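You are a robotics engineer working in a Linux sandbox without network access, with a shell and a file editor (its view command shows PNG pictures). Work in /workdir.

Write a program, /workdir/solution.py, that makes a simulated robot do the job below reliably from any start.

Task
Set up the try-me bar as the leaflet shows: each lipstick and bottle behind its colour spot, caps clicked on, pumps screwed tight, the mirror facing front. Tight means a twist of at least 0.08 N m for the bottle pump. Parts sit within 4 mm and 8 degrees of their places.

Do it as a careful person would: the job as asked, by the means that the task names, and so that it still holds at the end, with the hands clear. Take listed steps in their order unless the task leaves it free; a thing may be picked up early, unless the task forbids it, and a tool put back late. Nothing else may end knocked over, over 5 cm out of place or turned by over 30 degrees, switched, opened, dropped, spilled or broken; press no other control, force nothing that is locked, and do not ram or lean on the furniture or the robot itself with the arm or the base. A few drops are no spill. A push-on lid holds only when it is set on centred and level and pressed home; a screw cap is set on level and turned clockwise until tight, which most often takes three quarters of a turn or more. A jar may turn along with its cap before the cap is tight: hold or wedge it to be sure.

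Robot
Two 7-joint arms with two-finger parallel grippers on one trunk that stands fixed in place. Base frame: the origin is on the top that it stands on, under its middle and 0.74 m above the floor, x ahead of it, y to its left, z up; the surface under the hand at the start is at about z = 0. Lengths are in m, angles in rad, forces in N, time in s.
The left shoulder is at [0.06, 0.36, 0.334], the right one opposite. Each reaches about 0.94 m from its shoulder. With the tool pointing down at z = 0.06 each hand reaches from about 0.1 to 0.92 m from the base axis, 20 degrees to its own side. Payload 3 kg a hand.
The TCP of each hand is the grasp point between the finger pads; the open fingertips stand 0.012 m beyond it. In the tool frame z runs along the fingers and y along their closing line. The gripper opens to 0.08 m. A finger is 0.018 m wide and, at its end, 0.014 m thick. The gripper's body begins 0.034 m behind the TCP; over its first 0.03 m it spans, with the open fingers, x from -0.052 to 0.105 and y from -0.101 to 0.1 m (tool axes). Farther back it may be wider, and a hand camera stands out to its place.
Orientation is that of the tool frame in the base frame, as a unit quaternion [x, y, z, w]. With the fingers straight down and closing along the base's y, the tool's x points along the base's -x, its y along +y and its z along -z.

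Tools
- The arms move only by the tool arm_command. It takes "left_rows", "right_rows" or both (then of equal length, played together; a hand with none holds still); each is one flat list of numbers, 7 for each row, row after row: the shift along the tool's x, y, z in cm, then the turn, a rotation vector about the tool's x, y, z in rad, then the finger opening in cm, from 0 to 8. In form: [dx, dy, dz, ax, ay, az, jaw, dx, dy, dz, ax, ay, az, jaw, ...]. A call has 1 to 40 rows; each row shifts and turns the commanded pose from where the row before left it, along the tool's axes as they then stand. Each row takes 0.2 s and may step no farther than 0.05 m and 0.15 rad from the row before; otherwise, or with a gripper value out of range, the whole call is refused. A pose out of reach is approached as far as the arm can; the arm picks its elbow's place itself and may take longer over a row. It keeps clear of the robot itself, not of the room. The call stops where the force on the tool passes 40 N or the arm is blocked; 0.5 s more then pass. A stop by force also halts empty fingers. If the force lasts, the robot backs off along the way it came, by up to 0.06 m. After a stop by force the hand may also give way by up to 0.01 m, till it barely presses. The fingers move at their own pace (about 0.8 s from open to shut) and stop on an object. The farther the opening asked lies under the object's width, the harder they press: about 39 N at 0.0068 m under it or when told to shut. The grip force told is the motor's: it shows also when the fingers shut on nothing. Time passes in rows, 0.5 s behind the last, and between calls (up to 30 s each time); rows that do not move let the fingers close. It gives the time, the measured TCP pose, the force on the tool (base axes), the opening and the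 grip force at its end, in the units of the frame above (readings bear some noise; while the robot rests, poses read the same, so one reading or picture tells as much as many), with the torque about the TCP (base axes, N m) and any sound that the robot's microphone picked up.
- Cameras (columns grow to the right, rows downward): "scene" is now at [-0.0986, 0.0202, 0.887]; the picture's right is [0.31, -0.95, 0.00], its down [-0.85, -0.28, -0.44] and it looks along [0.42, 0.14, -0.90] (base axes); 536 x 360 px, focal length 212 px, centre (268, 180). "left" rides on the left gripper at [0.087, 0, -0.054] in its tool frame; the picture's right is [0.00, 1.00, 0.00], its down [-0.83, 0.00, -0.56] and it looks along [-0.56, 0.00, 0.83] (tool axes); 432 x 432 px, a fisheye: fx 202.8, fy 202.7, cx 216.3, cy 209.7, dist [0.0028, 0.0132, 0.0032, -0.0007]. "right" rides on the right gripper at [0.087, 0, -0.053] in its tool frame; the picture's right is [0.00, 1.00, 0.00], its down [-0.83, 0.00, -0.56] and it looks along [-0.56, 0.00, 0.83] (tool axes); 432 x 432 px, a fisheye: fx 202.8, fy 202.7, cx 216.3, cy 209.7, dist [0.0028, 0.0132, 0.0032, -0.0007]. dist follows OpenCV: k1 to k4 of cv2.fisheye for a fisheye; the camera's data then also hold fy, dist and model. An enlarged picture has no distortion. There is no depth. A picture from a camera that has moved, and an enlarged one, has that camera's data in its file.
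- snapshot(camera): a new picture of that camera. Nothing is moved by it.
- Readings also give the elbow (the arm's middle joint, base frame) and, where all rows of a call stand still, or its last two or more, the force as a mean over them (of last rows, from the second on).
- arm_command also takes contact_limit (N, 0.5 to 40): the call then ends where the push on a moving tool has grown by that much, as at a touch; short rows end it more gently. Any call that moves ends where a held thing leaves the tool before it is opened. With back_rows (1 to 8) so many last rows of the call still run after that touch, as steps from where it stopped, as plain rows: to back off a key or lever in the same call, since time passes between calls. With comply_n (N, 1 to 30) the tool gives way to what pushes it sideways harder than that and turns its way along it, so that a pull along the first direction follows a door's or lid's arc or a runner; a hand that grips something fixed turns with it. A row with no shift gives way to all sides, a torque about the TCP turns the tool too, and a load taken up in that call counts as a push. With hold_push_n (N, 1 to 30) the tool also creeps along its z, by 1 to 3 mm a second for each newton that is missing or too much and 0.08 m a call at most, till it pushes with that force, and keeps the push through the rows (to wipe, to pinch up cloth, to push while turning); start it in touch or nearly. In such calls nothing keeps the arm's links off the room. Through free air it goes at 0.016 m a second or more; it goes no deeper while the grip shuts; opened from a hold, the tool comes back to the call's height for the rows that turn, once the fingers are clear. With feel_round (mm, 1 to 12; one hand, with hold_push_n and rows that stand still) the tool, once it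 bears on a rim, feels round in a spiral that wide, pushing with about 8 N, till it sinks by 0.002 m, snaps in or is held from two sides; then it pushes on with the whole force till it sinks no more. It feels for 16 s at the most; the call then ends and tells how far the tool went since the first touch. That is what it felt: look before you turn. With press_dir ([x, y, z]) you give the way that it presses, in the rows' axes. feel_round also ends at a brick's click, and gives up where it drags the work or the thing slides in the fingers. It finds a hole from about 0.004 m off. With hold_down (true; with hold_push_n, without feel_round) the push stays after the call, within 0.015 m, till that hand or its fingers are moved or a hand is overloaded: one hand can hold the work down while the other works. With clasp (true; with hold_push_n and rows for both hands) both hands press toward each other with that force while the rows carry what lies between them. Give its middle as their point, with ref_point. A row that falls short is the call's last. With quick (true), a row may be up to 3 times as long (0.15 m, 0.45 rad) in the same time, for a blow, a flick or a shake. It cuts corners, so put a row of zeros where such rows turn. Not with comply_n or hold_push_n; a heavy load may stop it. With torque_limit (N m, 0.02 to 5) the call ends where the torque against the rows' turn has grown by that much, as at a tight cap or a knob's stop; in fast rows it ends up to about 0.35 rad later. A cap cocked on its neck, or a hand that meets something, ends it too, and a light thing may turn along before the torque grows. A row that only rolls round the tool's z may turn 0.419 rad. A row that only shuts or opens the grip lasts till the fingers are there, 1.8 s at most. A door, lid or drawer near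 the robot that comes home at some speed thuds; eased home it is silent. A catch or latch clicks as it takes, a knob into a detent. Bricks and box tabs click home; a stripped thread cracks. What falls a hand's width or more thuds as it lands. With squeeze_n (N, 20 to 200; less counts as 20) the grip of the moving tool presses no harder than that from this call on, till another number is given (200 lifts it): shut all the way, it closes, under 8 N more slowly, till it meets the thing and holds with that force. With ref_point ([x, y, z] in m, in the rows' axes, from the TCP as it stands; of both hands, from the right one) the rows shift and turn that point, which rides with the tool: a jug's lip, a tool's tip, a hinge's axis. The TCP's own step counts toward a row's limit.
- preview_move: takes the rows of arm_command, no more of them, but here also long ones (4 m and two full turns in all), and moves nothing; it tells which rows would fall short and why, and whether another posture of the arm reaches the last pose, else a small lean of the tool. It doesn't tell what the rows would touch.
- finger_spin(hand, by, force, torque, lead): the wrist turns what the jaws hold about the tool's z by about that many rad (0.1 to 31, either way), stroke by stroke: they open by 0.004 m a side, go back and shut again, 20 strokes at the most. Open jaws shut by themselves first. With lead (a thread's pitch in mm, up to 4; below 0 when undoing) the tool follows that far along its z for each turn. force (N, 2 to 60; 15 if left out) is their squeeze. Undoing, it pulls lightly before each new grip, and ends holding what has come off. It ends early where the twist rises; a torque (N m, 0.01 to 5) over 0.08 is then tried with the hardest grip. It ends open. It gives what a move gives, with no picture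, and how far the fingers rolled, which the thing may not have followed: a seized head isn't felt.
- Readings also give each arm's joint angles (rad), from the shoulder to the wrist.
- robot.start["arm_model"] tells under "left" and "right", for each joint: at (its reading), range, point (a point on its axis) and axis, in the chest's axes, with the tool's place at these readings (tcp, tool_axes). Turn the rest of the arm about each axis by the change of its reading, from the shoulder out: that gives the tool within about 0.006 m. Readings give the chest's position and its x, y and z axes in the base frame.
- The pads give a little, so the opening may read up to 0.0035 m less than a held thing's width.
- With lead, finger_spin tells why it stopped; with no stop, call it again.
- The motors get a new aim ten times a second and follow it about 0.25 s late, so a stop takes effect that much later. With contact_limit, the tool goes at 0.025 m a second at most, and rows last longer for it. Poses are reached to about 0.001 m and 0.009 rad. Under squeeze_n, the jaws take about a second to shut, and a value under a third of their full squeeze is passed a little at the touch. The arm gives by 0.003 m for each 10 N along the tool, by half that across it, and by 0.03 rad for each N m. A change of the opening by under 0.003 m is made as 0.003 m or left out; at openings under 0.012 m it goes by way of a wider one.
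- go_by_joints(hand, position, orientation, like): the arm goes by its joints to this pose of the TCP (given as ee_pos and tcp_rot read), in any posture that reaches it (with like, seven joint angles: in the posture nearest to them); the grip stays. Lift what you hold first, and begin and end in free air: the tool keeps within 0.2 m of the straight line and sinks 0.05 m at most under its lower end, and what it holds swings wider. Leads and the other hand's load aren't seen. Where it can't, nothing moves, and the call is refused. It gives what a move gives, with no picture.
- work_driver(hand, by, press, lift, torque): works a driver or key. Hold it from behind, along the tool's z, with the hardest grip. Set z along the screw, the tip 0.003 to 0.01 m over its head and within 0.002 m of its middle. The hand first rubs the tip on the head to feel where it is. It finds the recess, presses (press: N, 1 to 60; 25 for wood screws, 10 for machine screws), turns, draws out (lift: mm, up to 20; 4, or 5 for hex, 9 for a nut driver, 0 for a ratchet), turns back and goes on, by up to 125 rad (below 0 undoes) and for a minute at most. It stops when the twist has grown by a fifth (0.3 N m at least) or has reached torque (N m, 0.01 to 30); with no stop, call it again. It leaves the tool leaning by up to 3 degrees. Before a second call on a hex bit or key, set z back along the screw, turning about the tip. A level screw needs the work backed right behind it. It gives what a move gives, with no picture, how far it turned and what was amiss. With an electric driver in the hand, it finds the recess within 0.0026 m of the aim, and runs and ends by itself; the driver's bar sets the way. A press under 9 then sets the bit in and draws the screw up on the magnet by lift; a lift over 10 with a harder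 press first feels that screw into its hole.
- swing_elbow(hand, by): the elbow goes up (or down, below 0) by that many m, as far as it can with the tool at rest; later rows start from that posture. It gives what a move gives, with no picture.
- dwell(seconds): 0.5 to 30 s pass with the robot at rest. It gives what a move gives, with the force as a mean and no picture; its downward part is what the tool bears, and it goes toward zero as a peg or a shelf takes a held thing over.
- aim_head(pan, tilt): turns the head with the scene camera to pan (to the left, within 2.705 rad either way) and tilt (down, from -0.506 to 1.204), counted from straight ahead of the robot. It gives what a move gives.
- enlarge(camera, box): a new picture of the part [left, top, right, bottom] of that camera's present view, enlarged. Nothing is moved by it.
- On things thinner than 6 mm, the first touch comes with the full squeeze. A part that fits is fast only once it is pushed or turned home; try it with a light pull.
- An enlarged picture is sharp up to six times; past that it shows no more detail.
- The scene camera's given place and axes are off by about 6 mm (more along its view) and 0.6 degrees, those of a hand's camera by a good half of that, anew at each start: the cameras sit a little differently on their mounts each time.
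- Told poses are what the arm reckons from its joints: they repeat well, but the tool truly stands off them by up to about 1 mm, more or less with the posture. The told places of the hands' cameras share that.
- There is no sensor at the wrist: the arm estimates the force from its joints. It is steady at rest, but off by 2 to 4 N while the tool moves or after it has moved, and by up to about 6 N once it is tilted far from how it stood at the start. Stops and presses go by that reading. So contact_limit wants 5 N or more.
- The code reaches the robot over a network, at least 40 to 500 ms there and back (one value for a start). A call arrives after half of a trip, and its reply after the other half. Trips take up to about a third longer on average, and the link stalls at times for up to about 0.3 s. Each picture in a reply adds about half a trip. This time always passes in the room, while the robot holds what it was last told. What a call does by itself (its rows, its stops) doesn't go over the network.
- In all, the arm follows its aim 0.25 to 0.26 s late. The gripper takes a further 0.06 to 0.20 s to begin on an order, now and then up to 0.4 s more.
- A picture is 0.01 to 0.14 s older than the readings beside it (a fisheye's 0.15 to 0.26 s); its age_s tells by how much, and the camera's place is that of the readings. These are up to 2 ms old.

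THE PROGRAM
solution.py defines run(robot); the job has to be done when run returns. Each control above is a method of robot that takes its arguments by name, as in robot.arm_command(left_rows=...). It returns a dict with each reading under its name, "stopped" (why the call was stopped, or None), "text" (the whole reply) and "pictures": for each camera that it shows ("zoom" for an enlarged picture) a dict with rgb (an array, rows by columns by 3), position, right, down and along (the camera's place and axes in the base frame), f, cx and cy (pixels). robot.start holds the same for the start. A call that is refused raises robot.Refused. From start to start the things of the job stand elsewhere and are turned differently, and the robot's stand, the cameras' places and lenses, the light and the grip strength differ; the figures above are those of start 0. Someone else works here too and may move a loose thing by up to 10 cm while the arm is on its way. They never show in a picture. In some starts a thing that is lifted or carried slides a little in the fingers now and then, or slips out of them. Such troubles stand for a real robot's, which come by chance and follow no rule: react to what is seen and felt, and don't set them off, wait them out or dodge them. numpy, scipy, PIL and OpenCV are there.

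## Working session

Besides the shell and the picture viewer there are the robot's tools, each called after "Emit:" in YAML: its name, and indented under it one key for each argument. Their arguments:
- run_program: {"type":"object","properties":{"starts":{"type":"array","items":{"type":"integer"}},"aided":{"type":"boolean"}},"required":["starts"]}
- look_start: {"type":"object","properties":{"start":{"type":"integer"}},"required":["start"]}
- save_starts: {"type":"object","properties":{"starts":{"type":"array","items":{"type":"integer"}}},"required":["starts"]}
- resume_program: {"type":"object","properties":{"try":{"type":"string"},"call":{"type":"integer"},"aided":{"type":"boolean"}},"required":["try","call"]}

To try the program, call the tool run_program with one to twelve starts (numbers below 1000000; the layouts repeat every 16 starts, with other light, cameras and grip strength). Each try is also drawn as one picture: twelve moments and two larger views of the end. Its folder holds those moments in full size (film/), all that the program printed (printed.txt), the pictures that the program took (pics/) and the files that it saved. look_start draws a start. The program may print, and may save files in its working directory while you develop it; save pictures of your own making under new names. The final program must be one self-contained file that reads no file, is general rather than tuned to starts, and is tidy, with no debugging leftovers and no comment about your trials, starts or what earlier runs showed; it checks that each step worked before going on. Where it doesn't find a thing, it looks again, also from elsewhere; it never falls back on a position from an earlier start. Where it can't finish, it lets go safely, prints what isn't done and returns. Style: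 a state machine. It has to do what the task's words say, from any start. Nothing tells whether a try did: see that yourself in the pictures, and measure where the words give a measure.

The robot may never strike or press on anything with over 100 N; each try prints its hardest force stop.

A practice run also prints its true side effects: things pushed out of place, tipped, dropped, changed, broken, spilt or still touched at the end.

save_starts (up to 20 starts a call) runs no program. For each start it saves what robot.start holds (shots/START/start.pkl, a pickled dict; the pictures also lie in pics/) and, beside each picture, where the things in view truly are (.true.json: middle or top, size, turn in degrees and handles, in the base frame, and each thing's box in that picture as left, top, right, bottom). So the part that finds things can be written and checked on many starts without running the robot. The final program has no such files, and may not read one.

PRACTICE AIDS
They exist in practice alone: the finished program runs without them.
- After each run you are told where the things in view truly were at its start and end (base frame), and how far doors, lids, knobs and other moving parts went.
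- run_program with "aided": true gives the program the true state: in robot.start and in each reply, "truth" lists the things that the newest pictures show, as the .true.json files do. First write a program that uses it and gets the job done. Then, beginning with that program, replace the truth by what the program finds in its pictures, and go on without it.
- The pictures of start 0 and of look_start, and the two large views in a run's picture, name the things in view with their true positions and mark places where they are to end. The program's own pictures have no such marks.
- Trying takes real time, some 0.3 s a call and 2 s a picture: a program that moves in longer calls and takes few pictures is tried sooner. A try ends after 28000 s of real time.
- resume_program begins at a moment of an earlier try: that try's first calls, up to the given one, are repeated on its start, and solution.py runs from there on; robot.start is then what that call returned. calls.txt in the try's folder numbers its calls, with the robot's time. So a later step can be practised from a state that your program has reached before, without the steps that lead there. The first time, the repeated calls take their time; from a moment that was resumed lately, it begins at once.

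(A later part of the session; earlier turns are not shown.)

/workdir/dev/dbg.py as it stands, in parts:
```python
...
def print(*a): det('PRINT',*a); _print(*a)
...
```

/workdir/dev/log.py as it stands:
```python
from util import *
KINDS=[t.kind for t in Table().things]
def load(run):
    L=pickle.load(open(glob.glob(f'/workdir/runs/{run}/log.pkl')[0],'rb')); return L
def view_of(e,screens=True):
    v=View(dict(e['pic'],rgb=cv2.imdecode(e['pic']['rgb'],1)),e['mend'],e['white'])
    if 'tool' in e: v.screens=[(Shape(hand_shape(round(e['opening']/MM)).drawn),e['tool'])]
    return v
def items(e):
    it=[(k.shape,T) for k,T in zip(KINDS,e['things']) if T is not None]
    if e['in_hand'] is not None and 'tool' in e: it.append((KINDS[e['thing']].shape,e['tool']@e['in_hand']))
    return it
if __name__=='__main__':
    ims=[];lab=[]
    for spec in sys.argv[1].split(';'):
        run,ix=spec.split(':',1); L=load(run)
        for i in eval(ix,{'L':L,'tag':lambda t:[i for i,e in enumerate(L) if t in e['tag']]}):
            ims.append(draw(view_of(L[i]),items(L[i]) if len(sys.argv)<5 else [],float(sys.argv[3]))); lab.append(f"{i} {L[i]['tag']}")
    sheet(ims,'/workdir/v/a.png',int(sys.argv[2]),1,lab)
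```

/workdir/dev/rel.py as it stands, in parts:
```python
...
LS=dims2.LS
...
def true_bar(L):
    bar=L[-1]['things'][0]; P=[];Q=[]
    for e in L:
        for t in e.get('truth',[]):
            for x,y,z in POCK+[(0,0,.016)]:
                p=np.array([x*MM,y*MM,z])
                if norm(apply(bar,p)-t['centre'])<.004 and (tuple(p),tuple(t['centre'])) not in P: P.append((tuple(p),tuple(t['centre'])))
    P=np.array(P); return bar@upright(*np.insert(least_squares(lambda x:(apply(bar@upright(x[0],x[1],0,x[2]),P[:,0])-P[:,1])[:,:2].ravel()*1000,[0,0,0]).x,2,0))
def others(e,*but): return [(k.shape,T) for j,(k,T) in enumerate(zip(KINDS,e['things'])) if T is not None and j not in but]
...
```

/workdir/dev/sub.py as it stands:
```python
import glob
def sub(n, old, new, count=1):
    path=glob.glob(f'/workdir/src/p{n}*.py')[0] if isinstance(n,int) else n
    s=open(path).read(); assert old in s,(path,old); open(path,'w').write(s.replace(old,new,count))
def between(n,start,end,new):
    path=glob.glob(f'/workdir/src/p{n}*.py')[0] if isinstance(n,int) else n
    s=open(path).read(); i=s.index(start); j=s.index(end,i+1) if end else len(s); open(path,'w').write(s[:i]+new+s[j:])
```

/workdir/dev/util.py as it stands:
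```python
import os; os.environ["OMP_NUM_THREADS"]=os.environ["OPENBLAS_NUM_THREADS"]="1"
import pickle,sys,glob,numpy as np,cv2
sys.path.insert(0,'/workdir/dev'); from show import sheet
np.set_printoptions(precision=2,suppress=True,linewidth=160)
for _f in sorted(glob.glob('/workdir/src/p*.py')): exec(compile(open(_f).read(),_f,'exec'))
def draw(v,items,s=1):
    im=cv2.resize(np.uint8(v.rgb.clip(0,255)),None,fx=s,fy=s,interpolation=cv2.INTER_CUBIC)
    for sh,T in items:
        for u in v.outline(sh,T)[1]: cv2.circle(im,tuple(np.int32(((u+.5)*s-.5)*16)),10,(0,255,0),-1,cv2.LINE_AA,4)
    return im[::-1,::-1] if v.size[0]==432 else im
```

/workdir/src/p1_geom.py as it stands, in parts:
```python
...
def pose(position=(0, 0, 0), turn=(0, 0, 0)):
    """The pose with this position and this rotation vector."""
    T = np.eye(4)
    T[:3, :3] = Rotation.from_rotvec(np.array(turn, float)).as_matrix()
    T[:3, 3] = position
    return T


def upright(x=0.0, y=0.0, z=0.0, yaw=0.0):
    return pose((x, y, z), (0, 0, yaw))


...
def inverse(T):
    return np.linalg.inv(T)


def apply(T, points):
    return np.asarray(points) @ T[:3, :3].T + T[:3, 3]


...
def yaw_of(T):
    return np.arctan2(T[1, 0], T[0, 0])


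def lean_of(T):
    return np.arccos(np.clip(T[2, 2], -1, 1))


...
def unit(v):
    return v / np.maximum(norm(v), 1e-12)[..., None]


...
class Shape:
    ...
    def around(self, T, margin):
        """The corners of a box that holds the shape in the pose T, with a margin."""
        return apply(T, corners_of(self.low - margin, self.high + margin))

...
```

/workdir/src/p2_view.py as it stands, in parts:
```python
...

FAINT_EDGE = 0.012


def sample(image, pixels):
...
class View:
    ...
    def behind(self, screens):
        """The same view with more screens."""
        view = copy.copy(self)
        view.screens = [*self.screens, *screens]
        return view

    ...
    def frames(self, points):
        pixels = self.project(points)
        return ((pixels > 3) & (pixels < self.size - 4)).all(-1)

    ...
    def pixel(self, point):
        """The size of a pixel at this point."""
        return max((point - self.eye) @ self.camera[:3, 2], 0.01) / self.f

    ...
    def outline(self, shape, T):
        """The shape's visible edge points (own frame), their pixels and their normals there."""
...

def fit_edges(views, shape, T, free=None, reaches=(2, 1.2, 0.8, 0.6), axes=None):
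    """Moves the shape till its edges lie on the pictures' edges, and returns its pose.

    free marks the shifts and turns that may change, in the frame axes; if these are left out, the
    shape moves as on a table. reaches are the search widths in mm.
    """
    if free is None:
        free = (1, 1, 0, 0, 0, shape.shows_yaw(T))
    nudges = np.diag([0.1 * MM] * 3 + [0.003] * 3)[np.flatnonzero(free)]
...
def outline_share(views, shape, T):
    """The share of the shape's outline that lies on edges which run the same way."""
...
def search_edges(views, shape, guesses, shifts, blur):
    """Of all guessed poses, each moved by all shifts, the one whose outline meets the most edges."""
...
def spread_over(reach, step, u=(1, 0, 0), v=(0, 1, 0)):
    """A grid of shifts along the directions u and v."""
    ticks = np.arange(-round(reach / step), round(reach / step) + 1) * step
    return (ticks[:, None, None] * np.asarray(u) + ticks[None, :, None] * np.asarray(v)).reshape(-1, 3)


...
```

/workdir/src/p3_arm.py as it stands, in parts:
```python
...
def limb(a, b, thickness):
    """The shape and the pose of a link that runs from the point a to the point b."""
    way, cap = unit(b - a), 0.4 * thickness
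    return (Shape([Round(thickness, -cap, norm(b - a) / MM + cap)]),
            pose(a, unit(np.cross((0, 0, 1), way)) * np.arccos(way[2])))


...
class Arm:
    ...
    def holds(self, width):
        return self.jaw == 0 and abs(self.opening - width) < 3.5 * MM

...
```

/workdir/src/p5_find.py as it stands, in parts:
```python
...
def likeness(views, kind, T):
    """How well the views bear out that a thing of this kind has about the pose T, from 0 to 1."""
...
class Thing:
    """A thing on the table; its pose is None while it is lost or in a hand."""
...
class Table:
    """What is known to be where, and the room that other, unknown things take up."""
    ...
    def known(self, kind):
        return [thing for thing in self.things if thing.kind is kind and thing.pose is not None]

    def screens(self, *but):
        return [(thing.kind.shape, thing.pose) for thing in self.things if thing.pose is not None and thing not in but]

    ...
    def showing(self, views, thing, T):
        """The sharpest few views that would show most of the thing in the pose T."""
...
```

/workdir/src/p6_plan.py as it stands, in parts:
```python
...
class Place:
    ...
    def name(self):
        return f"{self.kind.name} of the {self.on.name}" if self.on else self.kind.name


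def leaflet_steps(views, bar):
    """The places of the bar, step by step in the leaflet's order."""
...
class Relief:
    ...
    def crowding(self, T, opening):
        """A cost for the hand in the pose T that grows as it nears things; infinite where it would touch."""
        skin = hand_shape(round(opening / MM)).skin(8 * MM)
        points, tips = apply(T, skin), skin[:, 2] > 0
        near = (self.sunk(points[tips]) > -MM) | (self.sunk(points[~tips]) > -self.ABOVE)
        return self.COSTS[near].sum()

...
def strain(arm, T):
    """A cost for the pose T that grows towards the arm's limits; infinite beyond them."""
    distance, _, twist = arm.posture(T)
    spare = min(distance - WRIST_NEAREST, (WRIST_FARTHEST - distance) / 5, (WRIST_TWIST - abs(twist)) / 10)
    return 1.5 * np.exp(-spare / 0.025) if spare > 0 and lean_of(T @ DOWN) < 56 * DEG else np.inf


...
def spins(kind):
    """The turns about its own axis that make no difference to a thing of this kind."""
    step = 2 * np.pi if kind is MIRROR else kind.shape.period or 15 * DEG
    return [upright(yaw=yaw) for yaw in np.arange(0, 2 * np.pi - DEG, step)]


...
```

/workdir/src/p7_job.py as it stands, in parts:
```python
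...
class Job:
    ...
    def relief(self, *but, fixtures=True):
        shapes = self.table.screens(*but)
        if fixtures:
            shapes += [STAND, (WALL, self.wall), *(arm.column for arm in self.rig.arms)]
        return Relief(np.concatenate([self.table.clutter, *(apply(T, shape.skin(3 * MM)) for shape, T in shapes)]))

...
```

View /workdir/v/a.png

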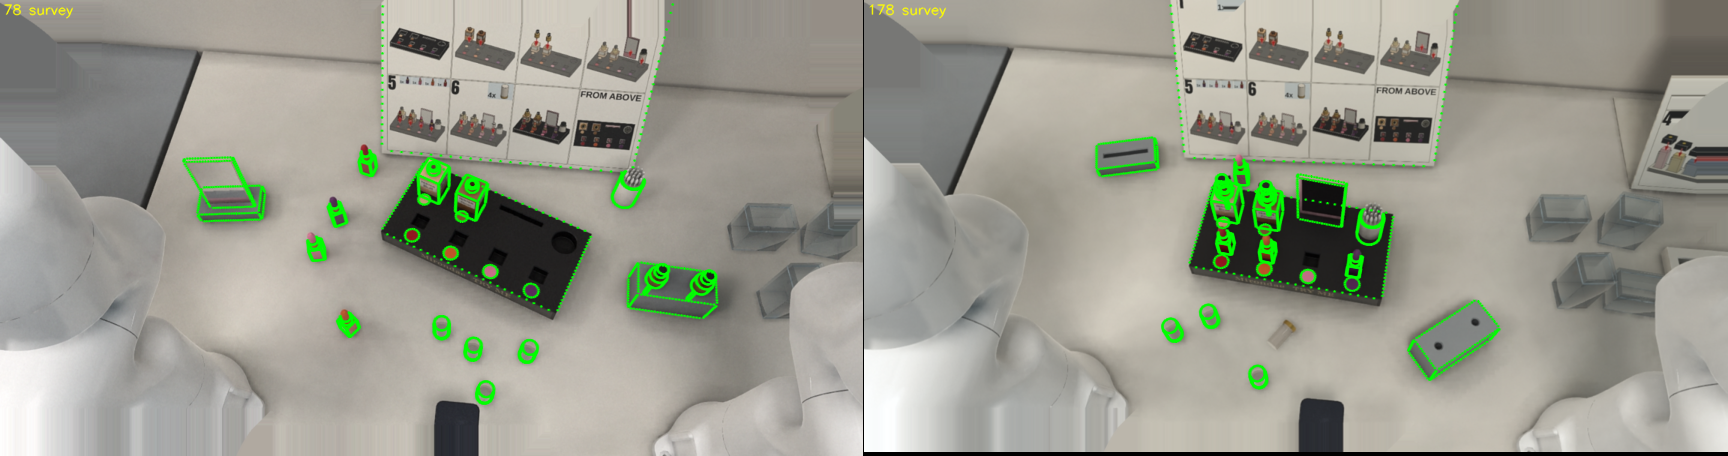

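```bash
cd /workdir/dev; cat > kin.py <<'E'
import numpy as np
np.set_printoptions(precision=3,suppress=True,linewidth=160)
U,F=np.hypot(.316,.0825),np.hypot(.384,.0825); au,af=np.arctan2(.0825,.316),np.arctan2(.0825,.384)
def ik(r,z,t):  # r: wrist point distance, z tcp height, t>0: wrist leans outward
    wz=z+.207*np.cos(t)-.334
    x,y=r-.088*np.cos(t),wz+.088*np.sin(t)
    d=np.hypot(x,y); c=(d*d-U*U-F*F)/(2*U*F)
    if abs(c)>1: return None
    b=np.arccos(c); a=np.arctan2(x,y)-np.arctan2(F*np.sin(b),U+F*np.cos(b))
    q2=a-au; q4=b+au+af; return q2,q4,np.pi-q2-q4+t
print(ik(.4914,.2544,0))
for t in (-60,-48,-36,-24,-12,0,12,24,36,48,60):
    o=[]
    for z in(.015,.03,.06,.1,.13,.2,.28):
        ok=[r for r in np.arange(.1,.9,.002) if (q:=ik(r,z,np.radians(t))) and abs(q[0])<1.72 and .55<q[1]<3.03 and -.57<q[2]<3.12]
        o.append(f"{min(ok):.3f}-{max(ok):.2f}")
    print(t,*o)
E
python3 kin.py
cat > pl.py <<'E'
from log import *
import types,time
def fake_arm(g):
    a=Arm.__new__(Arm); a.sign=g; a.side=['left','right'][g<0]; a.shoulder=np.array([.06,.36*g,.334]); a.column=limb(a.shoulder*(1,1,0),a.shoulder,190); a.barred=[]; return a
def fake_job(run,i=None):
    L=load(run); j=Job.__new__(Job); j.table=Table()
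    e=L[i] if i is not None else next(e for e in L if e['tag'].startswith('approach'))
    for t,T in zip(j.table.things,e['things']): t.pose=T
    j.table.clutter=np.load(f'/workdir/runs/{run}/clutter.npy'); j.wall=upright(float(open(f'/workdir/runs/{run}/detail.txt').read().split(' wall ')[1][:5]))
    j.rig=types.SimpleNamespace(arms=[fake_arm(1),fake_arm(-1)]); j.cleared=set()
    j.steps=leaflet_steps([view_of(e) for e in L if e['tag'].startswith('calibrate/look_from')],j.table.bar.pose)
    return j
if __name__=='__main__':
    j=fake_job('018_start9',78); th=j.table.known(PUMP)[0]; rel=j.relief(th); arm=j.rig.arms[1]
    for hold,c in holds(PUMP):
        print(round(hold[2,3]/MM),round(lean_of(hold@DOWN)/DEG),[(round(yaw_of(s)/DEG),round(strain(arm,th.pose@s@hold),1),rel.crowding(th.pose@s@hold,.035)) for s in spins(PUMP) if strain(arm,th.pose@s@hold)<99])
E
python3 pl.py
```

```text
(np.float64(-0.06586521501877624), np.float64(2.3629830213835317), np.float64(0.8444748472250376))
-60 0.622-0.70 0.620-0.71 0.616-0.72 0.606-0.73 0.596-0.74 0.556-0.75 0.468-0.76
-48 0.552-0.73 0.546-0.74 0.532-0.75 0.508-0.76 0.484-0.76 0.396-0.77 0.274-0.78
-36 0.452-0.76 0.442-0.76 0.418-0.77 0.374-0.78 0.326-0.78 0.286-0.79 0.278-0.79
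-24 0.340-0.78 0.326-0.78 0.286-0.79 0.280-0.79 0.290-0.80 0.296-0.80 0.272-0.79
-12 0.254-0.79 0.266-0.79 0.282-0.80 0.296-0.80 0.300-0.80 0.296-0.80 0.258-0.79
0 0.272-0.80 0.280-0.80 0.294-0.80 0.302-0.81 0.304-0.81 0.292-0.80 0.240-0.79
12 0.278-0.80 0.286-0.80 0.296-0.80 0.302-0.80 0.302-0.80 0.284-0.80 0.222-0.78
24 0.274-0.79 0.282-0.79 0.290-0.80 0.296-0.80 0.296-0.80 0.276-0.79 0.212-0.78
36 0.262-0.78 0.270-0.78 0.280-0.79 0.286-0.79 0.286-0.79 0.270-0.78 0.210-0.77
48 0.242-0.77 0.250-0.77 0.262-0.77 0.272-0.78 0.274-0.78 0.262-0.77 0.214-0.76
60 0.208-0.75 0.220-0.75 0.238-0.76 0.252-0.76 0.258-0.76 0.254-0.76 0.220-0.75
14 0 []
14 12 []
14 24 [(-120, np.float64(1.3), np.float64(inf)), (-105, np.float64(0.9), np.float64(inf)), (-90, np.float64(0.8), np.float64(inf)), (-75, np.float64(0.7), np.float64(inf)), (-60, np.float64(0.8), np.float64(inf)), (-45, np.float64(1.1), np.float64(inf))]
14 36 [(-135, np.float64(0.7), np.float64(inf)), (-120, np.float64(0.4), np.float64(inf)), (-105, np.float64(0.2), np.float64(inf)), (-90, np.float64(0.2), np.float64(inf)), (-75, np.float64(0.2), np.float64(inf)), (-60, np.float64(0.2), np.float64(inf)), (-45, np.float64(0.3), np.float64(inf)), (-30, np.float64(0.5), np.float64(inf)), (-15, np.float64(1.1), np.float64(inf))]
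14 48 [(0, np.float64(1.2), np.float64(inf)), (-150, np.float64(0.7), np.float64(inf)), (-135, np.float64(0.2), np.float64(inf)), (-120, np.float64(0.1), np.float64(inf)), (-105, np.float64(0.1), np.float64(inf)), (-90, np.float64(0.1), np.float64(inf)), (-75, np.float64(0.1), np.float64(inf)), (-60, np.float64(0.1), np.float64(inf)), (-45, np.float64(0.1), np.float64(inf)), (-30, np.float64(0.2), np.float64(inf)), (-15, np.float64(0.4), np.float64(inf))]
18 0 []
18 12 []
18 24 [(-120, np.float64(1.3), np.float64(24.0)), (-105, np.float64(0.9), np.float64(inf)), (-90, np.float64(0.8), np.float64(24.0)), (-75, np.float64(0.7), np.float64(12.0)), (-60, np.float64(0.8), np.float64(inf)), (-45, np.float64(1.1), np.float64(24.0))]
18 36 [(-135, np.float64(0.7), np.float64(inf)), (-120, np.float64(0.4), np.float64(inf)), (-105, np.float64(0.2), np.float64(inf)), (-90, np.float64(0.2), np.float64(24.0)), (-75, np.float64(0.2), np.float64(inf)), (-60, np.float64(0.2), np.float64(inf)), (-45, np.float64(0.3), np.float64(inf)), (-30, np.float64(0.5), np.float64(12.0)), (-15, np.float64(1.1), np.float64(inf))]
18 48 [(0, np.float64(1.2), np.float64(inf)), (-150, np.float64(0.7), np.float64(inf)), (-135, np.float64(0.2), np.float64(inf)), (-120, np.float64(0.1), np.float64(inf)), (-105, np.float64(0.1), np.float64(inf)), (-90, np.float64(0.1), np.float64(inf)), (-75, np.float64(0.1), np.float64(inf)), (-60, np.float64(0.1), np.float64(inf)), (-45, np.float64(0.1), np.float64(inf)), (-30, np.float64(0.2), np.float64(inf)), (-15, np.float64(0.4), np.float64(inf))]
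```

```bash
cd /workdir/dev; head -12 dims2.py; (time python3 rel.py) 2>&1 | tail -42
```

```text
from log import *
RUNS=['018_start%d'%s for s in (0,1,5,7,8,9)]
LS={r:load(r) for r in RUNS}
def samples(word,tags=('reach/look_closely','grip/look_closely')):
    for r,L in LS.items():
        for i,e in enumerate(L):
            if e['tag'] in tags and e['kind'].endswith(word) and 'true' in e and e['true']['tilt']<4:
                T=e['things'][e['thing']].copy(); k=KINDS[e['thing']]
                if T[2,3]>.06: continue
                T[:2,3]+=(np.array(e['true']['centre'])-apply(T,k.shape.middle))[:2]
                if k.shape.period: T=T@upright(yaw=wrapped(e['true']['yaw']*DEG-yaw_of(T),k.shape.period))
                if gap(T,e['things'][e['thing']])>.008: continue
('bottle', 1) 12 
  x mean [-0.04 -0.02 -0.04 -0.28 -0.27 -0.28] sd [0.6  0.61 0.6  0.43 0.45 0.43] 
  y mean [0.35 0.41 0.35 0.19 0.25 0.19] sd [0.72 0.75 0.72 0.29 0.29 0.29]
('bottle', 2) 12 
  x mean [-0.    0.02 -0.   -0.1  -0.08 -0.1 ] sd [0.59 0.59 0.59 0.41 0.44 0.41] 
  y mean [0.34 0.41 0.34 0.08 0.15 0.08] sd [0.57 0.61 0.57 0.35 0.39 0.35]
('cap', 1) 32 
  x mean [-0.21 -0.06 -0.17  0.28  0.43  0.32] sd [0.87 0.84 0.79 0.74 0.74 0.71] 
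  y mean [-0.24 -0.3  -0.26 -0.09 -0.15 -0.12] sd [0.71 0.7  0.65 0.65 0.67 0.53]
('cap', 2) 32 
  x mean [-0.15  0.   -0.11  0.21  0.36  0.25] sd [0.9  0.9  0.83 0.62 0.61 0.69] 
  y mean [-0.22 -0.29 -0.25 -0.06 -0.13 -0.09] sd [0.64 0.62 0.61 0.63 0.62 0.57]
('lipstick', 1) 24 
  x mean [-0.12 -0.02 -0.12  0.21  0.32  0.21] sd [0.75 0.74 0.75 0.52 0.52 0.52] 
  y mean [0.04 0.03 0.04 0.13 0.12 0.13] sd [0.77 0.79 0.77 0.6  0.61 0.6 ]
('lipstick', 2) 24 
  x mean [-0.03  0.09 -0.03  0.21  0.32  0.21] sd [0.67 0.66 0.67 0.59 0.57 0.59] 
  y mean [0.03 0.1  0.03 0.12 0.18 0.12] sd [0.77 0.77 0.77 0.64 0.62 0.64]
('mirror', 1) 6 
  x mean [-0.35 -0.26 -0.35  0.14  0.22  0.14] sd [0.97 1.   0.97 0.58 0.5  0.58] 
  y mean [ 0.32 -0.    0.32  0.36  0.04  0.36] sd [0.54 0.58 0.54 0.46 0.47 0.46]
('mirror', 2) 6 
  x mean [-0.18 -0.09 -0.18  0.06  0.15  0.06] sd [1.22 1.29 1.22 0.76 0.77 0.76] 
  y mean [0.41 0.11 0.41 0.42 0.12 0.42] sd [0.7  0.74 0.7  0.48 0.5  0.48]
('pot', 1) 6 
  x mean [-0.22 -0.49 -0.22 -0.09 -0.36 -0.09] sd [0.37 0.34 0.37 0.58 0.54 0.58] 
  y mean [0.78 0.57 0.78 0.44 0.24 0.44] sd [0.52 0.54 0.52 0.16 0.21 0.16]
('pot', 2) 6 
  x mean [-0.29 -0.47 -0.29 -0.28 -0.46 -0.28] sd [0.82 0.73 0.82 0.57 0.51 0.57] 
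  y mean [0.66 0.49 0.66 0.52 0.35 0.52] sd [0.5  0.48 0.5  0.27 0.29 0.27]
('pump', 1) 14 
  x mean [-0.02 -0.04 -0.11  0.25  0.23  0.16] sd [0.84 0.84 0.72 0.66 0.66 0.58] 
  y mean [-0.2  -0.21  0.12 -0.29 -0.3   0.02] sd [0.7  0.68 0.67 0.5  0.52 0.46]
('pump', 2) 13 
  x mean [-0.01 -0.04 -0.11  0.19  0.17  0.1 ] sd [0.89 0.89 0.85 0.56 0.55 0.49] 
  y mean [-0.12 -0.15  0.16 -0.27 -0.29  0.02] sd [0.52 0.5  0.55 0.34 0.36 0.37]

real	0m26.342s
user	0m25.363s
sys	0m0.687s
```

```bash
cd /workdir; grep -A75 "t=1715.2" runs/018_start0/detail.txt | tail -n +28 | cut -c1-200 | head -28; for s in 0 1 5 7 8 9; do echo $s $(grep -c "'contact': 14" runs/018_start$s/detail.txt) $(grep -c "snap" runs/018_start$s/detail.txt) $(grep "snap" runs/018_start$s/detail.txt | grep -o "contact': [0-9]*"); done; grep -h heard runs/01[678]*/detail.txt | grep -o "heard[^']*" | sort | uniq -c; grep -B3 -A8 "left the tool" runs/018_start5/detail.txt | cut -c1-220 | head -14; grep -h "feel_ro" runs/019*/detail.txt runs/020*/detail.txt | cut -c1-420
```

```text
    t=1793.9 l {'contact': 9} p=[345.   71.  101.1] F=[-1.3, -1.1, -0.1] o=20.0/39.4 TOUCH 
PRINT seat: the cap does not go down into its place
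      true-nominal (cam,y,up) [-2.6  0.3 -1.2] tilt 0 nominal tilt 0.2
  load#200 share 0.63 [1.7 0.4 0.2][ 0.  0. -0.]
  MOVED lipstick cap [ 0.25 -0.03  0.03] tilt 0 from  seen at seat/measure_load 201
      true-nominal (cam,y,up) [-2.6  0.3 -0.2] tilt 0 nominal tilt 0.2
  load#201 share 0.76 [1.4 0.4 0. ][ 0.  0. -0.]
    t=1813.7 l {'contact': 6} p=[247.7 -29.   32.8] F=[-0.8, 0.4, -0.3] o=20.0/39.4 TOUCH 
  close#202 inspect share 0.08 LOST
PRINT inspect: the cap is not where it should be
    t=1838.3 l {} p=[476.5 229.3 309.8] F=[-2.2, 0.3, 0.5] o=29.9/0.1  ['heard: thud']
survey t=1897.6 wall 0.736 bar[368  36] lea[492 126] pec[411  79] buf[417 145] rub[351 138] cor[344  72] pet[337   6] plu[332 -58] pum[ 203 -180] pum[417 145] pum[412  79] mir[416  -4] mir[411 469] sw
PRINT choose: the cap is not in sight, or not in reach
survey t=1983.7 wall 0.736 bar[368  36] lea[492 126] pec[411  79] buf[417 145] rub[351 138] cor[344  72] pet[337   6] plu[332 -58] pum[ 203 -180] pum[417 145] pum[412  79] mir[416  -4] mir[411 469] sw
PRINT choose: the cap is not in sight, or not in reach
survey t=2073.6 wall 0.736 bar[368  36] lea[492 126] pec[411  79] buf[417 145] rub[351 138] cor[344  72] pet[337   6] plu[332 -58] pum[ 203 -180] pum[417 145] pum[412  79] mir[416  -4] mir[411 469] sw
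PRINT choose: the cap is not in sight, or not in reach
survey t=2162.5 wall 0.736 bar[368  36] lea[492 126] pec[411  79] buf[417 145] rub[351 138] cor[344  72] pet[337   6] plu[332 -58] pum[ 203 -180] pum[417 145] pum[412  79] mir[416  -4] mir[411 469] sw
PRINT Not done: cap of the coral lipstick
0 3 3 contact': 14 contact': 14 contact': 14
1 4 4 contact': 14 contact': 14 contact': 14 contact': 14
5 3 3 contact': 14 contact': 14 contact': 14
7 3 3 contact': 14 contact': 14 contact': 14
8 4 4 contact': 14 contact': 14 contact': 14 contact': 14
9 4 4 contact': 14 contact': 14 contact': 20 contact': 14
     33 heard: snap
      2 heard: thud
    t=1415.4 r {'contact': 6} p=[291.7 -33.3 115.9] F=[-2.2, -1.9, 2.9] o=20.7/33.4 TOUCH 
    t=1418.5 r {'contact': 9} p=[290.9 -33.  100.4] F=[-1.9, -2.6, 4.0] o=20.7/33.2 TOUCH 
PRINT seat: the cap does not go down into its place
    t=1424.6 r {} p=[177.2  65.7 135.7] F=[-0.5, -2.3, 1.2] o=0.0/24.5 stopped in row 21 (right hand): the held thing left the tool; the commanded pose is now the measured one ['heard: thud']
PRINT carry: the right arm did not get there (stopped in row 21 (right hand): the held thing left the tool; the commanded pose is now the measured one)
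survey t=1518.1 wall 0.685 bar[324  63] lea[484  54] pec[367 105] buf[374 171] rub[307 164] cor[299  99] pet[441 160] plu[287 -31] pum[ 190 -176] pum[374 172] pum[368 106] mir[370  26] mir[462 357] swa[353 -51] cap[114  
== t=1534.1 cap->cap of the plum lipstick right cost 6.5 h32 tilt0 at [169. 222.] cpu 3.4
  MOVED lipstick cap [0.18 0.07 0.01] tilt 90 from  seen at approach 179
  close#180 reach share 0.66 [ 1.  -0.1 -0. ][-0.  0. -0.]
    t=1551.6 r {'contact': 8} p=[170.1 220.7  30.7] F=[1.2, -2.4, 4.9] o=30.0/0.1  
  close#181 grip share 0.61 [2.8 0.4 0. ][0. 0. 0.]
      true-nominal (cam,y,up) [-0.4  0.3  0.2] tilt 1 nominal tilt 0.4
  load#182 share 0.47 [ 2.4  0.8 -0.3][ 0. -0. -0.]grep: runs/019*/detail.txt: No such file or directory
grep: runs/020*/detail.txt: No such file or directory
```

```bash
cd /workdir; cat runs/019*/printed.txt runs/020*/printed.txt | cut -c1-500 | head -24; cd dev; python3 log.py "018_start0:[201,202,203,204]" 4 0.9 x
```

```text
385.0 [425.1 132.6  97.5] [-0.03, 1.0, -0.002, -0.003] [-0.7, -0.8, -0.9] 0.0247 37.4 stopped in row 28 (left hand): the force on the tool changed by as much as was asked; the commanded pose now lies on the row's line, as far along as the tool got [] [('try-me bar', [0.391, 0.019, 0.016], 0), ('buff tester bottle', [0.424, 0.134, 0.047], 0), ('bottle pump', [0.427, 0.133, 0.079], 0)]
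402.1 [425.1 131.3  97. ] [-0.032, 0.999, -0.001, -0.001] [-0.6, 0.2, 9.6] 0.0245 36.8 None ['the left tool went since the first touch: [-0.0002, -0.0013, -0.0005]'] [('try-me bar', [0.391, 0.019, 0.016], 0), ('buff tester bottle', [0.423, 0.133, 0.046], 0), ('bottle pump', [0.426, 0.131, 0.079], 5)]
['stopped', 'text', 't', 'the left tool went since the first touch', 'chest position', 'chest axes', 'head pan, tilt', 'truth', 'pictures'] []
403.4 [425.2 131.2  97. ] [-0.032, 0.999, -0.002, -0.001] [-0.5, -1.2, 7.7] 0.0245 36.2 None [] [('try-me bar', [0.391, 0.019, 0.016], 0), ('buff tester bottle', [0.423, 0.133, 0.047], 0), ('bottle pump', [0.426, 0.131, 0.079], 5)]
405.0 [425.3 130.9  96.8] [-0.033, 0.999, 0.0, -0.001] [-0.8, 2.1, 1.3] 0.0247 36.8 stopped in row 4 (left hand): the force on the tool changed by as much as was asked; the commanded pose now lies on the row's line, as far along as the tool got [] [('try-me bar', [0.391, 0.019, 0.016], 0), ('buff tester bottle', [0.423, 0.133, 0.047], 0), ('bottle pump', [0.426, 0.131, 0.079], 6)]
402.1 [425.1 131.3  97. ] [-0.032, 0.999, -0.001, -0.001] [-0.6, 0.2, 9.6] 0.0245 36.8 None ['taken'] [('try-me bar', [0.391, 0.019, 0.016], 0), ('buff tester bottle', [0.424, 0.133, 0.047], 0), ('bottle pump', [0.426, 0.131, 0.079], 6)]
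1393.8 [290.  -32.6 100.5] [0.048, 0.999, -0.003, 0.0] [0.3, -1.8, 3.4] 0.0207 33.3 stopped in row 13 (right hand): the force on the tool changed by as much as was asked; the commanded pose now lies on the row's line, as far along as the tool got [] [('try-me bar', [0.325, 0.063, 0.016], 0), ('plum tester lipstick', [0.288, -0.033, 0.051], 1), ('lipstick cap', [0.291, -0.033, 0.089], 0)]
1403.1 [286.7 -34.2  85.1] [0.047, 0.999, -0.001, 0.001] [-1.4, -0.4, 3.0] 0.0207 32.6 stopped in row 2 (right hand): it sank and bears again, or is held from two sides; the commanded pose is now the measured one ['the right tool went since the first touch: [-0.0032, -0.0016, -0.0148]'] [('try-me bar', [0.325, 0.063, 0.016], 0), ('plum tester lipstick', [0.287, -0.034, 0.051], 0), ('lipstick cap', [0.287, -0.034, 0.074], 0)]
['stopped', 'text', 't', 'the right tool went since the first touch', 'chest position', 'chest axes', 'head pan, tilt', 'stopped in row 2 (right hand)', 'truth', 'pictures'] []
1404.2 [286.7 -34.2  85.2] [0.047, 0.999, -0.001, 0.001] [-1.5, -0.1, 1.8] 0.0207 33.3 None [] [('try-me bar', [0.325, 0.063, 0.016], 0), ('plum tester lipstick', [0.287, -0.034, 0.051], 0), ('lipstick cap', [0.287, -0.034, 0.074], 0)]
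1405.8 [287.3 -33.8  84.5] [0.047, 0.999, -0.001, 0.001] [1.7, -2.4, 0.9] 0.0207 32.7 stopped in row 4 (right hand): the force on the tool changed by as much as was asked; the commanded pose now lies on the row's line, as far along as the tool got ['heard: snap'] [('try-me bar', [0.325, 0.063, 0.016], 0), ('plum tester lipstick', [0.288, -0.034, 0.052], 0), ('lipstick cap', [0.288, -0.034, 0.073], 0)]
1403.1 [286.7 -34.2  85.1] [0.047, 0.999, -0.001, 0.001] [-1.4, -0.4, 3.0] 0.0207 32.6 None ['taken'] [('try-me bar', [0.325, 0.063, 0.016], 0), ('plum tester lipstick', [0.288, -0.034, 0.052], 0), ('lipstick cap', [0.288, -0.034, 0.073], 0)]
```

View /workdir/v/a.png

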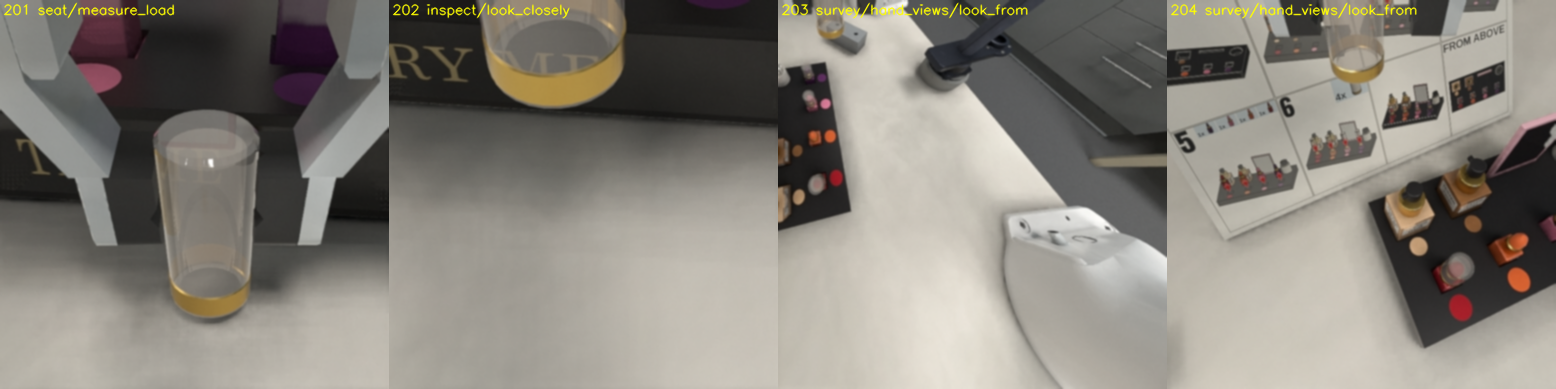

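```bash
cd /workdir/dev; cat > pres.py <<'E'
from pl import *
from multiprocessing import Pool
def one(run):
    L=load(run); j=fake_job(run); tb=j.table; out=[]; first=[t.pose for t in tb.things]; seen=set()
    ends=[i for i,e in enumerate(L) if e['tag']=='survey']
    for i in ends:
        k=i
        while L[k-1]['tag'].startswith('survey/'): k-=1
        e=L[i] if i!=ends[0] else L[i+1]
        key=str([None if T is None else np.round(T[:2,3],2) for T in e['things']])
        if key in seen: continue
        seen.add(key)
        V=[view_of(x) for x in L[k:i+1] if 'backdrop' not in x['tag']]
        for t,T in zip(tb.things,e['things']): t.pose=T
        for p in j.places:
            S=tb.bar.pose@p.seat
            p.thing=next((t for t in tb.known(p.kind) if gap(t.pose,S)<.01),None)
            if p.on and not p.on.thing: continue
            th=p.thing or Thing(p.kind); r=[]
            for W in (V,V[-1:]):
                keep=[(t,t.pose) for t in tb.known(CAP) if t is not th]
                for t,_ in keep: t.pose=None
                vs=[v.behind(tb.screens(th)) for v in W if v.frames(p.kind.shape.around(S,0)).all()]
                vs=sorted([v for v in vs if len(v.outline(p.kind.shape,S)[0])>25],key=lambda v:v.pixel(S[:3,3]))[:3]
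                for t,T in keep: t.pose=T
                r.append(np.mean([outline_share([v],p.kind.shape,fit_edges([v],p.kind.shape,S,reaches=(1.5,1))) for v in vs]) if vs else -1)
            out.append((p.kind.name.split()[-1],'seat',p.thing is not None,r))
        for t,T0 in zip(tb.things[2:],first[2:]):
            here=t.pose is not None and gap(t.pose,T0)<.01
            vs=tb.showing(V,t,T0)
            if vs: out.append((t.kind.name.split()[-1],'loose',here,[likeness(vs,t.kind,T0)]*2))
    for e in L:
        if e['tag']=='approach':
            for t,T in zip(tb.things,e['things']): t.pose=T
            v=view_of(e)
            for t,T0 in zip(tb.things[2:],first[2:]):
                here=t.pose is not None and gap(t.pose,T0)<.01
                vs=tb.showing([v],t,T0)
                if vs: out.append((t.kind.name.split()[-1],'appr',here,[likeness(vs,t.kind,T0)]*2))
    return out
if __name__=='__main__':
    cv2.setNumThreads(1)
    with Pool(2) as p: O=sum(p.map(one,['018_start%d'%s for s in(0,1,5,7,8,9)]),[])
    for key in sorted({o[:3] for o in O},key=lambda k:(k[1],k[0],k[2])):
        A=np.sort(np.array([o[3] for o in O if o[:3]==key]),0); A=A if key[2] else A[::-1]
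        print(*key,len(A),'worst',A[:4,0],'median %.2f'%np.median(A[:,0]),*(('| scene',A[:3,1],'%.2f'%np.median(A[:,1])) if key[1]=='seat' else ()))
E
time python3 pres.py
```

```text
bottle appr False 37 worst [0.03 0.03 0.03 0.02] median 0.01
bottle appr True 17 worst [0.87 1.01 1.06 1.11] median 1.20
cap appr False 47 worst [0.07 0.05 0.03 0.03] median 0.00
cap appr True 115 worst [0.36 0.36 0.39 0.46] median 0.79
holder appr True 27 worst [0.64 0.66 0.69 0.74] median 0.82
lipstick appr False 47 worst [0.18 0.05 0.03 0.03] median 0.00
lipstick appr True 73 worst [0.2  0.24 0.27 0.27] median 0.60
mirror appr False 2 worst [0.02 0.  ] median 0.01
mirror appr True 6 worst [0.8  0.83 0.86 0.9 ] median 0.88
pot appr True 15 worst [0.41 0.53 0.6  0.63] median 0.91
pump appr False 27 worst [0.03 0.03 0.02 0.02] median 0.01
pump appr True 34 worst [0.83 0.83 0.83 0.83] median 0.93
rest appr True 15 worst [0.68 0.71 0.72 0.73] median 0.79
bottle loose False 18 worst [0.02 0.02 0.01 0.01] median 0.00
bottle loose True 12 worst [0.8  0.81 0.94 0.98] median 1.04
cap loose False 14 worst [0.02 0.02 0.01 0.01] median 0.00
cap loose True 46 worst [0.59 0.62 0.63 0.64] median 0.77
holder loose True 15 worst [0.72 0.72 0.75 0.76] median 0.78
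lipstick loose False 26 worst [0.03 0.02 0.01 0.01] median 0.00
lipstick loose True 34 worst [0.49 0.52 0.57 0.58] median 0.67
mirror loose False 8 worst [0.02 0.02 0.02 0.02] median 0.02
mirror loose True 7 worst [0.8  0.81 0.83 0.9 ] median 0.90
pot loose False 8 worst [0.03 0.02 0.01 0.01] median 0.01
pot loose True 7 worst [0.73 0.75 0.79 0.8 ] median 0.80
pump loose False 16 worst [0.02 0.02 0.02 0.02] median 0.01
pump loose True 14 worst [0.8  0.89 0.9  0.91] median 0.95
rest loose True 15 worst [0.67 0.72 0.73 0.76] median 0.81
bottle seat False 12 worst [0.24 0.22 0.21 0.2 ] median 0.18 | scene [0.35 0.2  0.2 ] 0.13
bottle seat True 18 worst [0.6  0.62 0.64 0.66] median 0.73 | scene [0.73 0.73 0.74] 0.77
cap seat False 16 worst [0.35 0.3  0.3  0.3 ] median 0.25 | scene [0.44 0.39 0.37] 0.29
cap seat True 10 worst [0.67 0.67 0.68 0.69] median 0.70 | scene [0.74 0.77 0.77] 0.83
lipstick seat False 34 worst [0.24 0.23 0.22 0.22] median 0.15 | scene [0.31 0.26 0.25] 0.18
lipstick seat True 26 worst [0.33 0.34 0.34 0.34] median 0.49 | scene [0.43 0.44 0.46] 0.65
mirror seat False 7 worst [0.12 0.11 0.11 0.11] median 0.11 | scene [0.12 0.11 0.11] 0.08
mirror seat True 8 worst [0.43 0.45 0.47 0.49] median 0.49 | scene [0.61 0.65 0.68] 0.68
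pot seat False 7 worst [0.17 0.16 0.16 0.14] median 0.14 | scene [0.19 0.18 0.15] 0.12
pot seat True 8 worst [0.5  0.5  0.66 0.67] median 0.68 | scene [0.64 0.66 0.74] 0.76
pump seat False 2 worst [0.3  0.24] median 0.27 | scene [0.33 0.3 ] 0.31
pump seat True 16 worst [0.58 0.59 0.6  0.61] median 0.66 | scene [0.63 0.64 0.65] 0.71
real	0m18.204s
user	0m30.421s
sys	0m0.837s
```

```bash
cd /workdir/dev; cat > dep.py <<'E'
from rel import *
R={}
for r,L in LS.items():
    for i,e in enumerate(L):
        if e['tag']=='grip/look_closely':
            k=KINDS[e['thing']]; sh=k.shape; v=view_of(e).behind(others(e,e['thing'])); T=e['things'][e['thing']]
            T=fit_edges([v],sh,search_edges([v],sh,[T],spread_over(.004,.0008),.0004),(1,1,0,0,0,0))
            ih=inverse(e['hold']); ih[:3,3]=(inverse(e['tool'])@T)[:3,3]; seq=[]; R.setdefault(k.name.split()[-1],[]).append((r[-1],i,seq))
        elif e['tag']=='seat/measure_load': v=view_of(e)
        else: continue
        T0=e['tool']@ih; T=fit_edges([v],sh,fit_edges([v],sh,T0,(1,1,0,0,0,0),(2,1.2),axes=v.camera),(1,1,1,0,0,0),(1,.7,.5,.5))
        ray=unit(apply(T0,sh.middle)-v.eye); ax=upright(yaw=yaw_of(e['tool']))[:3,:3]
        seq.append(np.r_[(T-T0)[:3,3]@ray,(T-T0)[:3,3]@ax,(e['true']['centre']-apply(T0,sh.middle))@ax]/MM)
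mad=lambda a:1.48*np.median(np.abs(a-np.median(a)))
for k,A in R.items():
    D=np.array([[s[0] for s in seq[:3]] for _,_,seq in A if len(seq)>2])
    print(k,'depth med',np.median(D,0),'sd',D.std(0),'grip->load',(D[:,1]-D[:,0]).std().round(2),'load->load',(D[:,2]-D[:,1]).std().round(2))
    for r,i,seq in A:
        if len(seq)>7 and k in('pump',): S=np.array(seq); print('  ',r,i,'x',S[:,1].round(1),'\n    true x',S[:,4].round(1),'\n         z',S[:,3].round(1),'\n    true z',S[:,6].round(1))
E
python3 dep.py
```

```text
bottle depth med [0.35 0.5  0.49] sd [0.44 0.71 0.52] grip->load 0.52 load->load 0.4
pump depth med [-0.62 -0.9  -0.99] sd [0.64 0.88 0.79] grip->load 1.18 load->load 0.8
   1 43 x [-0.1  0.5  0.5  0.4  0.6  0.7  1.   0.3 -0.1] 
    true x [-0.4 -0.2 -0.5 -0.4 -0.7 -0.  -0.  -0.5 -0.1] 
         z [0.  0.4 0.9 0.6 0.6 0.5 0.5 0.1 0. ] 
    true z [0.5 0.6 0.5 0.5 0.7 0.1 0.6 0.8 0.4]
   1 76 x [ 0.3 -0.7 -0.5  0.9  1.3  1.2  0.8  0.3  1.7] 
    true x [ 1.   0.5 -0.   0.6  0.5  0.5  0.6  0.3  0.7] 
         z [ 0.2  0.1  0.3  0.4  0.6  0.8  0.6 -1.8 -0.6] 
    true z [ 0.5  1.   1.3  1.1  0.3  0.9  1.1 -1.9 -1.4]
   8 47 x [ 1.5 -0.9 -1.  -0.1 -0.6 -0.6 -0.6 -0.2  0.1] 
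    true x [-0.4  0.2 -0.2 -0.9 -1.3 -2.  -1.5 -2.6 -1.4] 
         z [0.6 0.2 0.3 0.4 0.9 1.  0.7 0.7 0.8] 
    true z [0.5 0.5 0.6 0.  0.8 0.7 0.7 0.7 0.8]
   8 80 x [ 1.3  0.5  0.6  0.5  0.7  0.9  0.8  0.8 -1.1] 
    true x [-0.8 -0.3 -0.2 -0.9 -0.7 -0.6  0.2 -0.4 -0.5] 
         z [0.5 0.5 1.1 0.8 1.  0.9 0.9 0.3 0.2] 
    true z [0.5 0.1 1.2 0.5 1.  0.5 0.8 1.4 0.5]
pot depth med [-0.22 -1.05 -0.83] sd [0.2  0.2  0.51] grip->load 0.25 load->load 0.42
mirror depth med [-1.23 -0.67 -1.69] sd [1.22 1.41 0.84] grip->load 1.21 load->load 1.18
lipstick depth med [ 0.53 -0.84 -0.67] sd [1.16 0.93 1.14] grip->load 1.52 load->load 0.75
cap depth med [ 0.71 -0.45 -0.43] sd [0.41 0.57 0.59] grip->load 0.68 load->load 0.37
```

```bash
cd /workdir/dev; cat >> ../src/p2_view.py <<'E'


def fit_held(view, shape, T):
    """The pose of a thing that hung in the pose T before the camera, and may have slid down since."""
    axes = upright(yaw=yaw_of(view.camera))
    T = fit_edges([view], shape, T, (1, 0, 0, 0, 0, 0), (1.5, 1), axes)
    kept = fit_edges([view], shape, T, (1, 1, 0, 0, 0, 0), FINE)
    slid = search_edges([view], shape, [T], np.outer(np.arange(-32, 3), (0, 0, 0.5 * MM)), 0.3 * MM)
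    slid, free = (fit_edges([view], shape, slid, (1, away, 1, 0, 0, 0), FINE, axes) for away in (0, 1))
    lower = T[2, 3] - max(slid[2, 3], free[2, 3]) > 1.5 * MM
    return slid if lower and outline_share([view], shape, slid) > outline_share([view], shape, kept) else kept
E
python3 - <<'E'
from sub import *
sub(2,"FAINT_EDGE = 0.012\n","FAINT_EDGE = 0.012\nFINE = (1.2, 0.8, 0.6)\n")
sub(2,"reaches=(2, 1.2, 0.8, 0.6)","reaches=(2, *FINE)")
E
cat > held.py <<'E'
from rel import *
R={}
for r,L in LS.items():
    tb=true_bar(L)
    for i,e in enumerate(L):
        if e['tag']=='grip/look_closely':
            k=KINDS[e['thing']]; sh=k.shape; v=view_of(e).behind(others(e,e['thing'])); T=e['things'][e['thing']]
            T=fit_edges([v],sh,search_edges([v],sh,[T],spread_over(.004,.0008),.0004),(1,1,0,0,0,0))
            ih=inverse(e['hold']); ih[:3,3]=(inverse(e['tool'])@T)[:3,3]; z0=e['true']['centre'][2]-apply(e['tool']@ih,sh.middle)[2]
        elif e['tag']=='seat/measure_load':
            v=view_of(e); T0=e['tool']@ih; T=fit_held(v,sh,T0)
            dz=(T-T0)[2,3]/MM; tz=(e['true']['centre'][2]-apply(T0,sh.middle)[2]-z0)/MM
            R.setdefault(k.name.split()[-1],[]).append((r[-1],i,round(dz,1),round(tz,1),round(outline_share([v],sh,T),2),round(lean_of(e['hold']@DOWN)/DEG)))
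for k,A in R.items():
    print(k,len(A),'share min',sorted(float(a[4]) for a in A)[:4]); print('   ',' | '.join(' '.join(map(str,a)) for a in A if a[2]<-1 or a[3]<-1.9))
E
python3 held.py
```

```text
bottle 26 share min [0.68, 0.69, 0.69, 0.72]
    
pump 60 share min [0.53, 0.53, 0.54, 0.54]
    1 89 -2.0 -2.4 0.68 0 | 1 90 -2.2 -1.9 0.65 0 | 7 44 -2.3 -2.2 0.59 0 | 7 46 -2.4 -2.6 0.63 0
pot 12 share min [0.62, 0.65, 0.75, 0.8]
    
mirror 16 share min [0.62, 0.63, 0.65, 0.66]
    
lipstick 82 share min [0.34, 0.4, 0.41, 0.44]
    0 135 -2.1 0.4 0.34 36 | 1 153 -2.3 -2.6 0.49 36 | 1 155 -2.6 -2.8 0.53 36
cap 162 share min [0.42, 0.42, 0.45, 0.45]
    8 256 -7.1 -8.5 0.66 0 | 8 258 -6.8 -8.1 0.63 0 | 8 260 -6.8 -8.0 0.61 0 | 8 262 -7.0 -7.7 0.61 0 | 8 264 -6.9 -7.8 0.65 0 | 8 266 -6.9 -7.7 0.61 0 | 8 268 -7.4 -7.7 0.72 0 | 8 269 -7.5 -9.3 0.75 0
```

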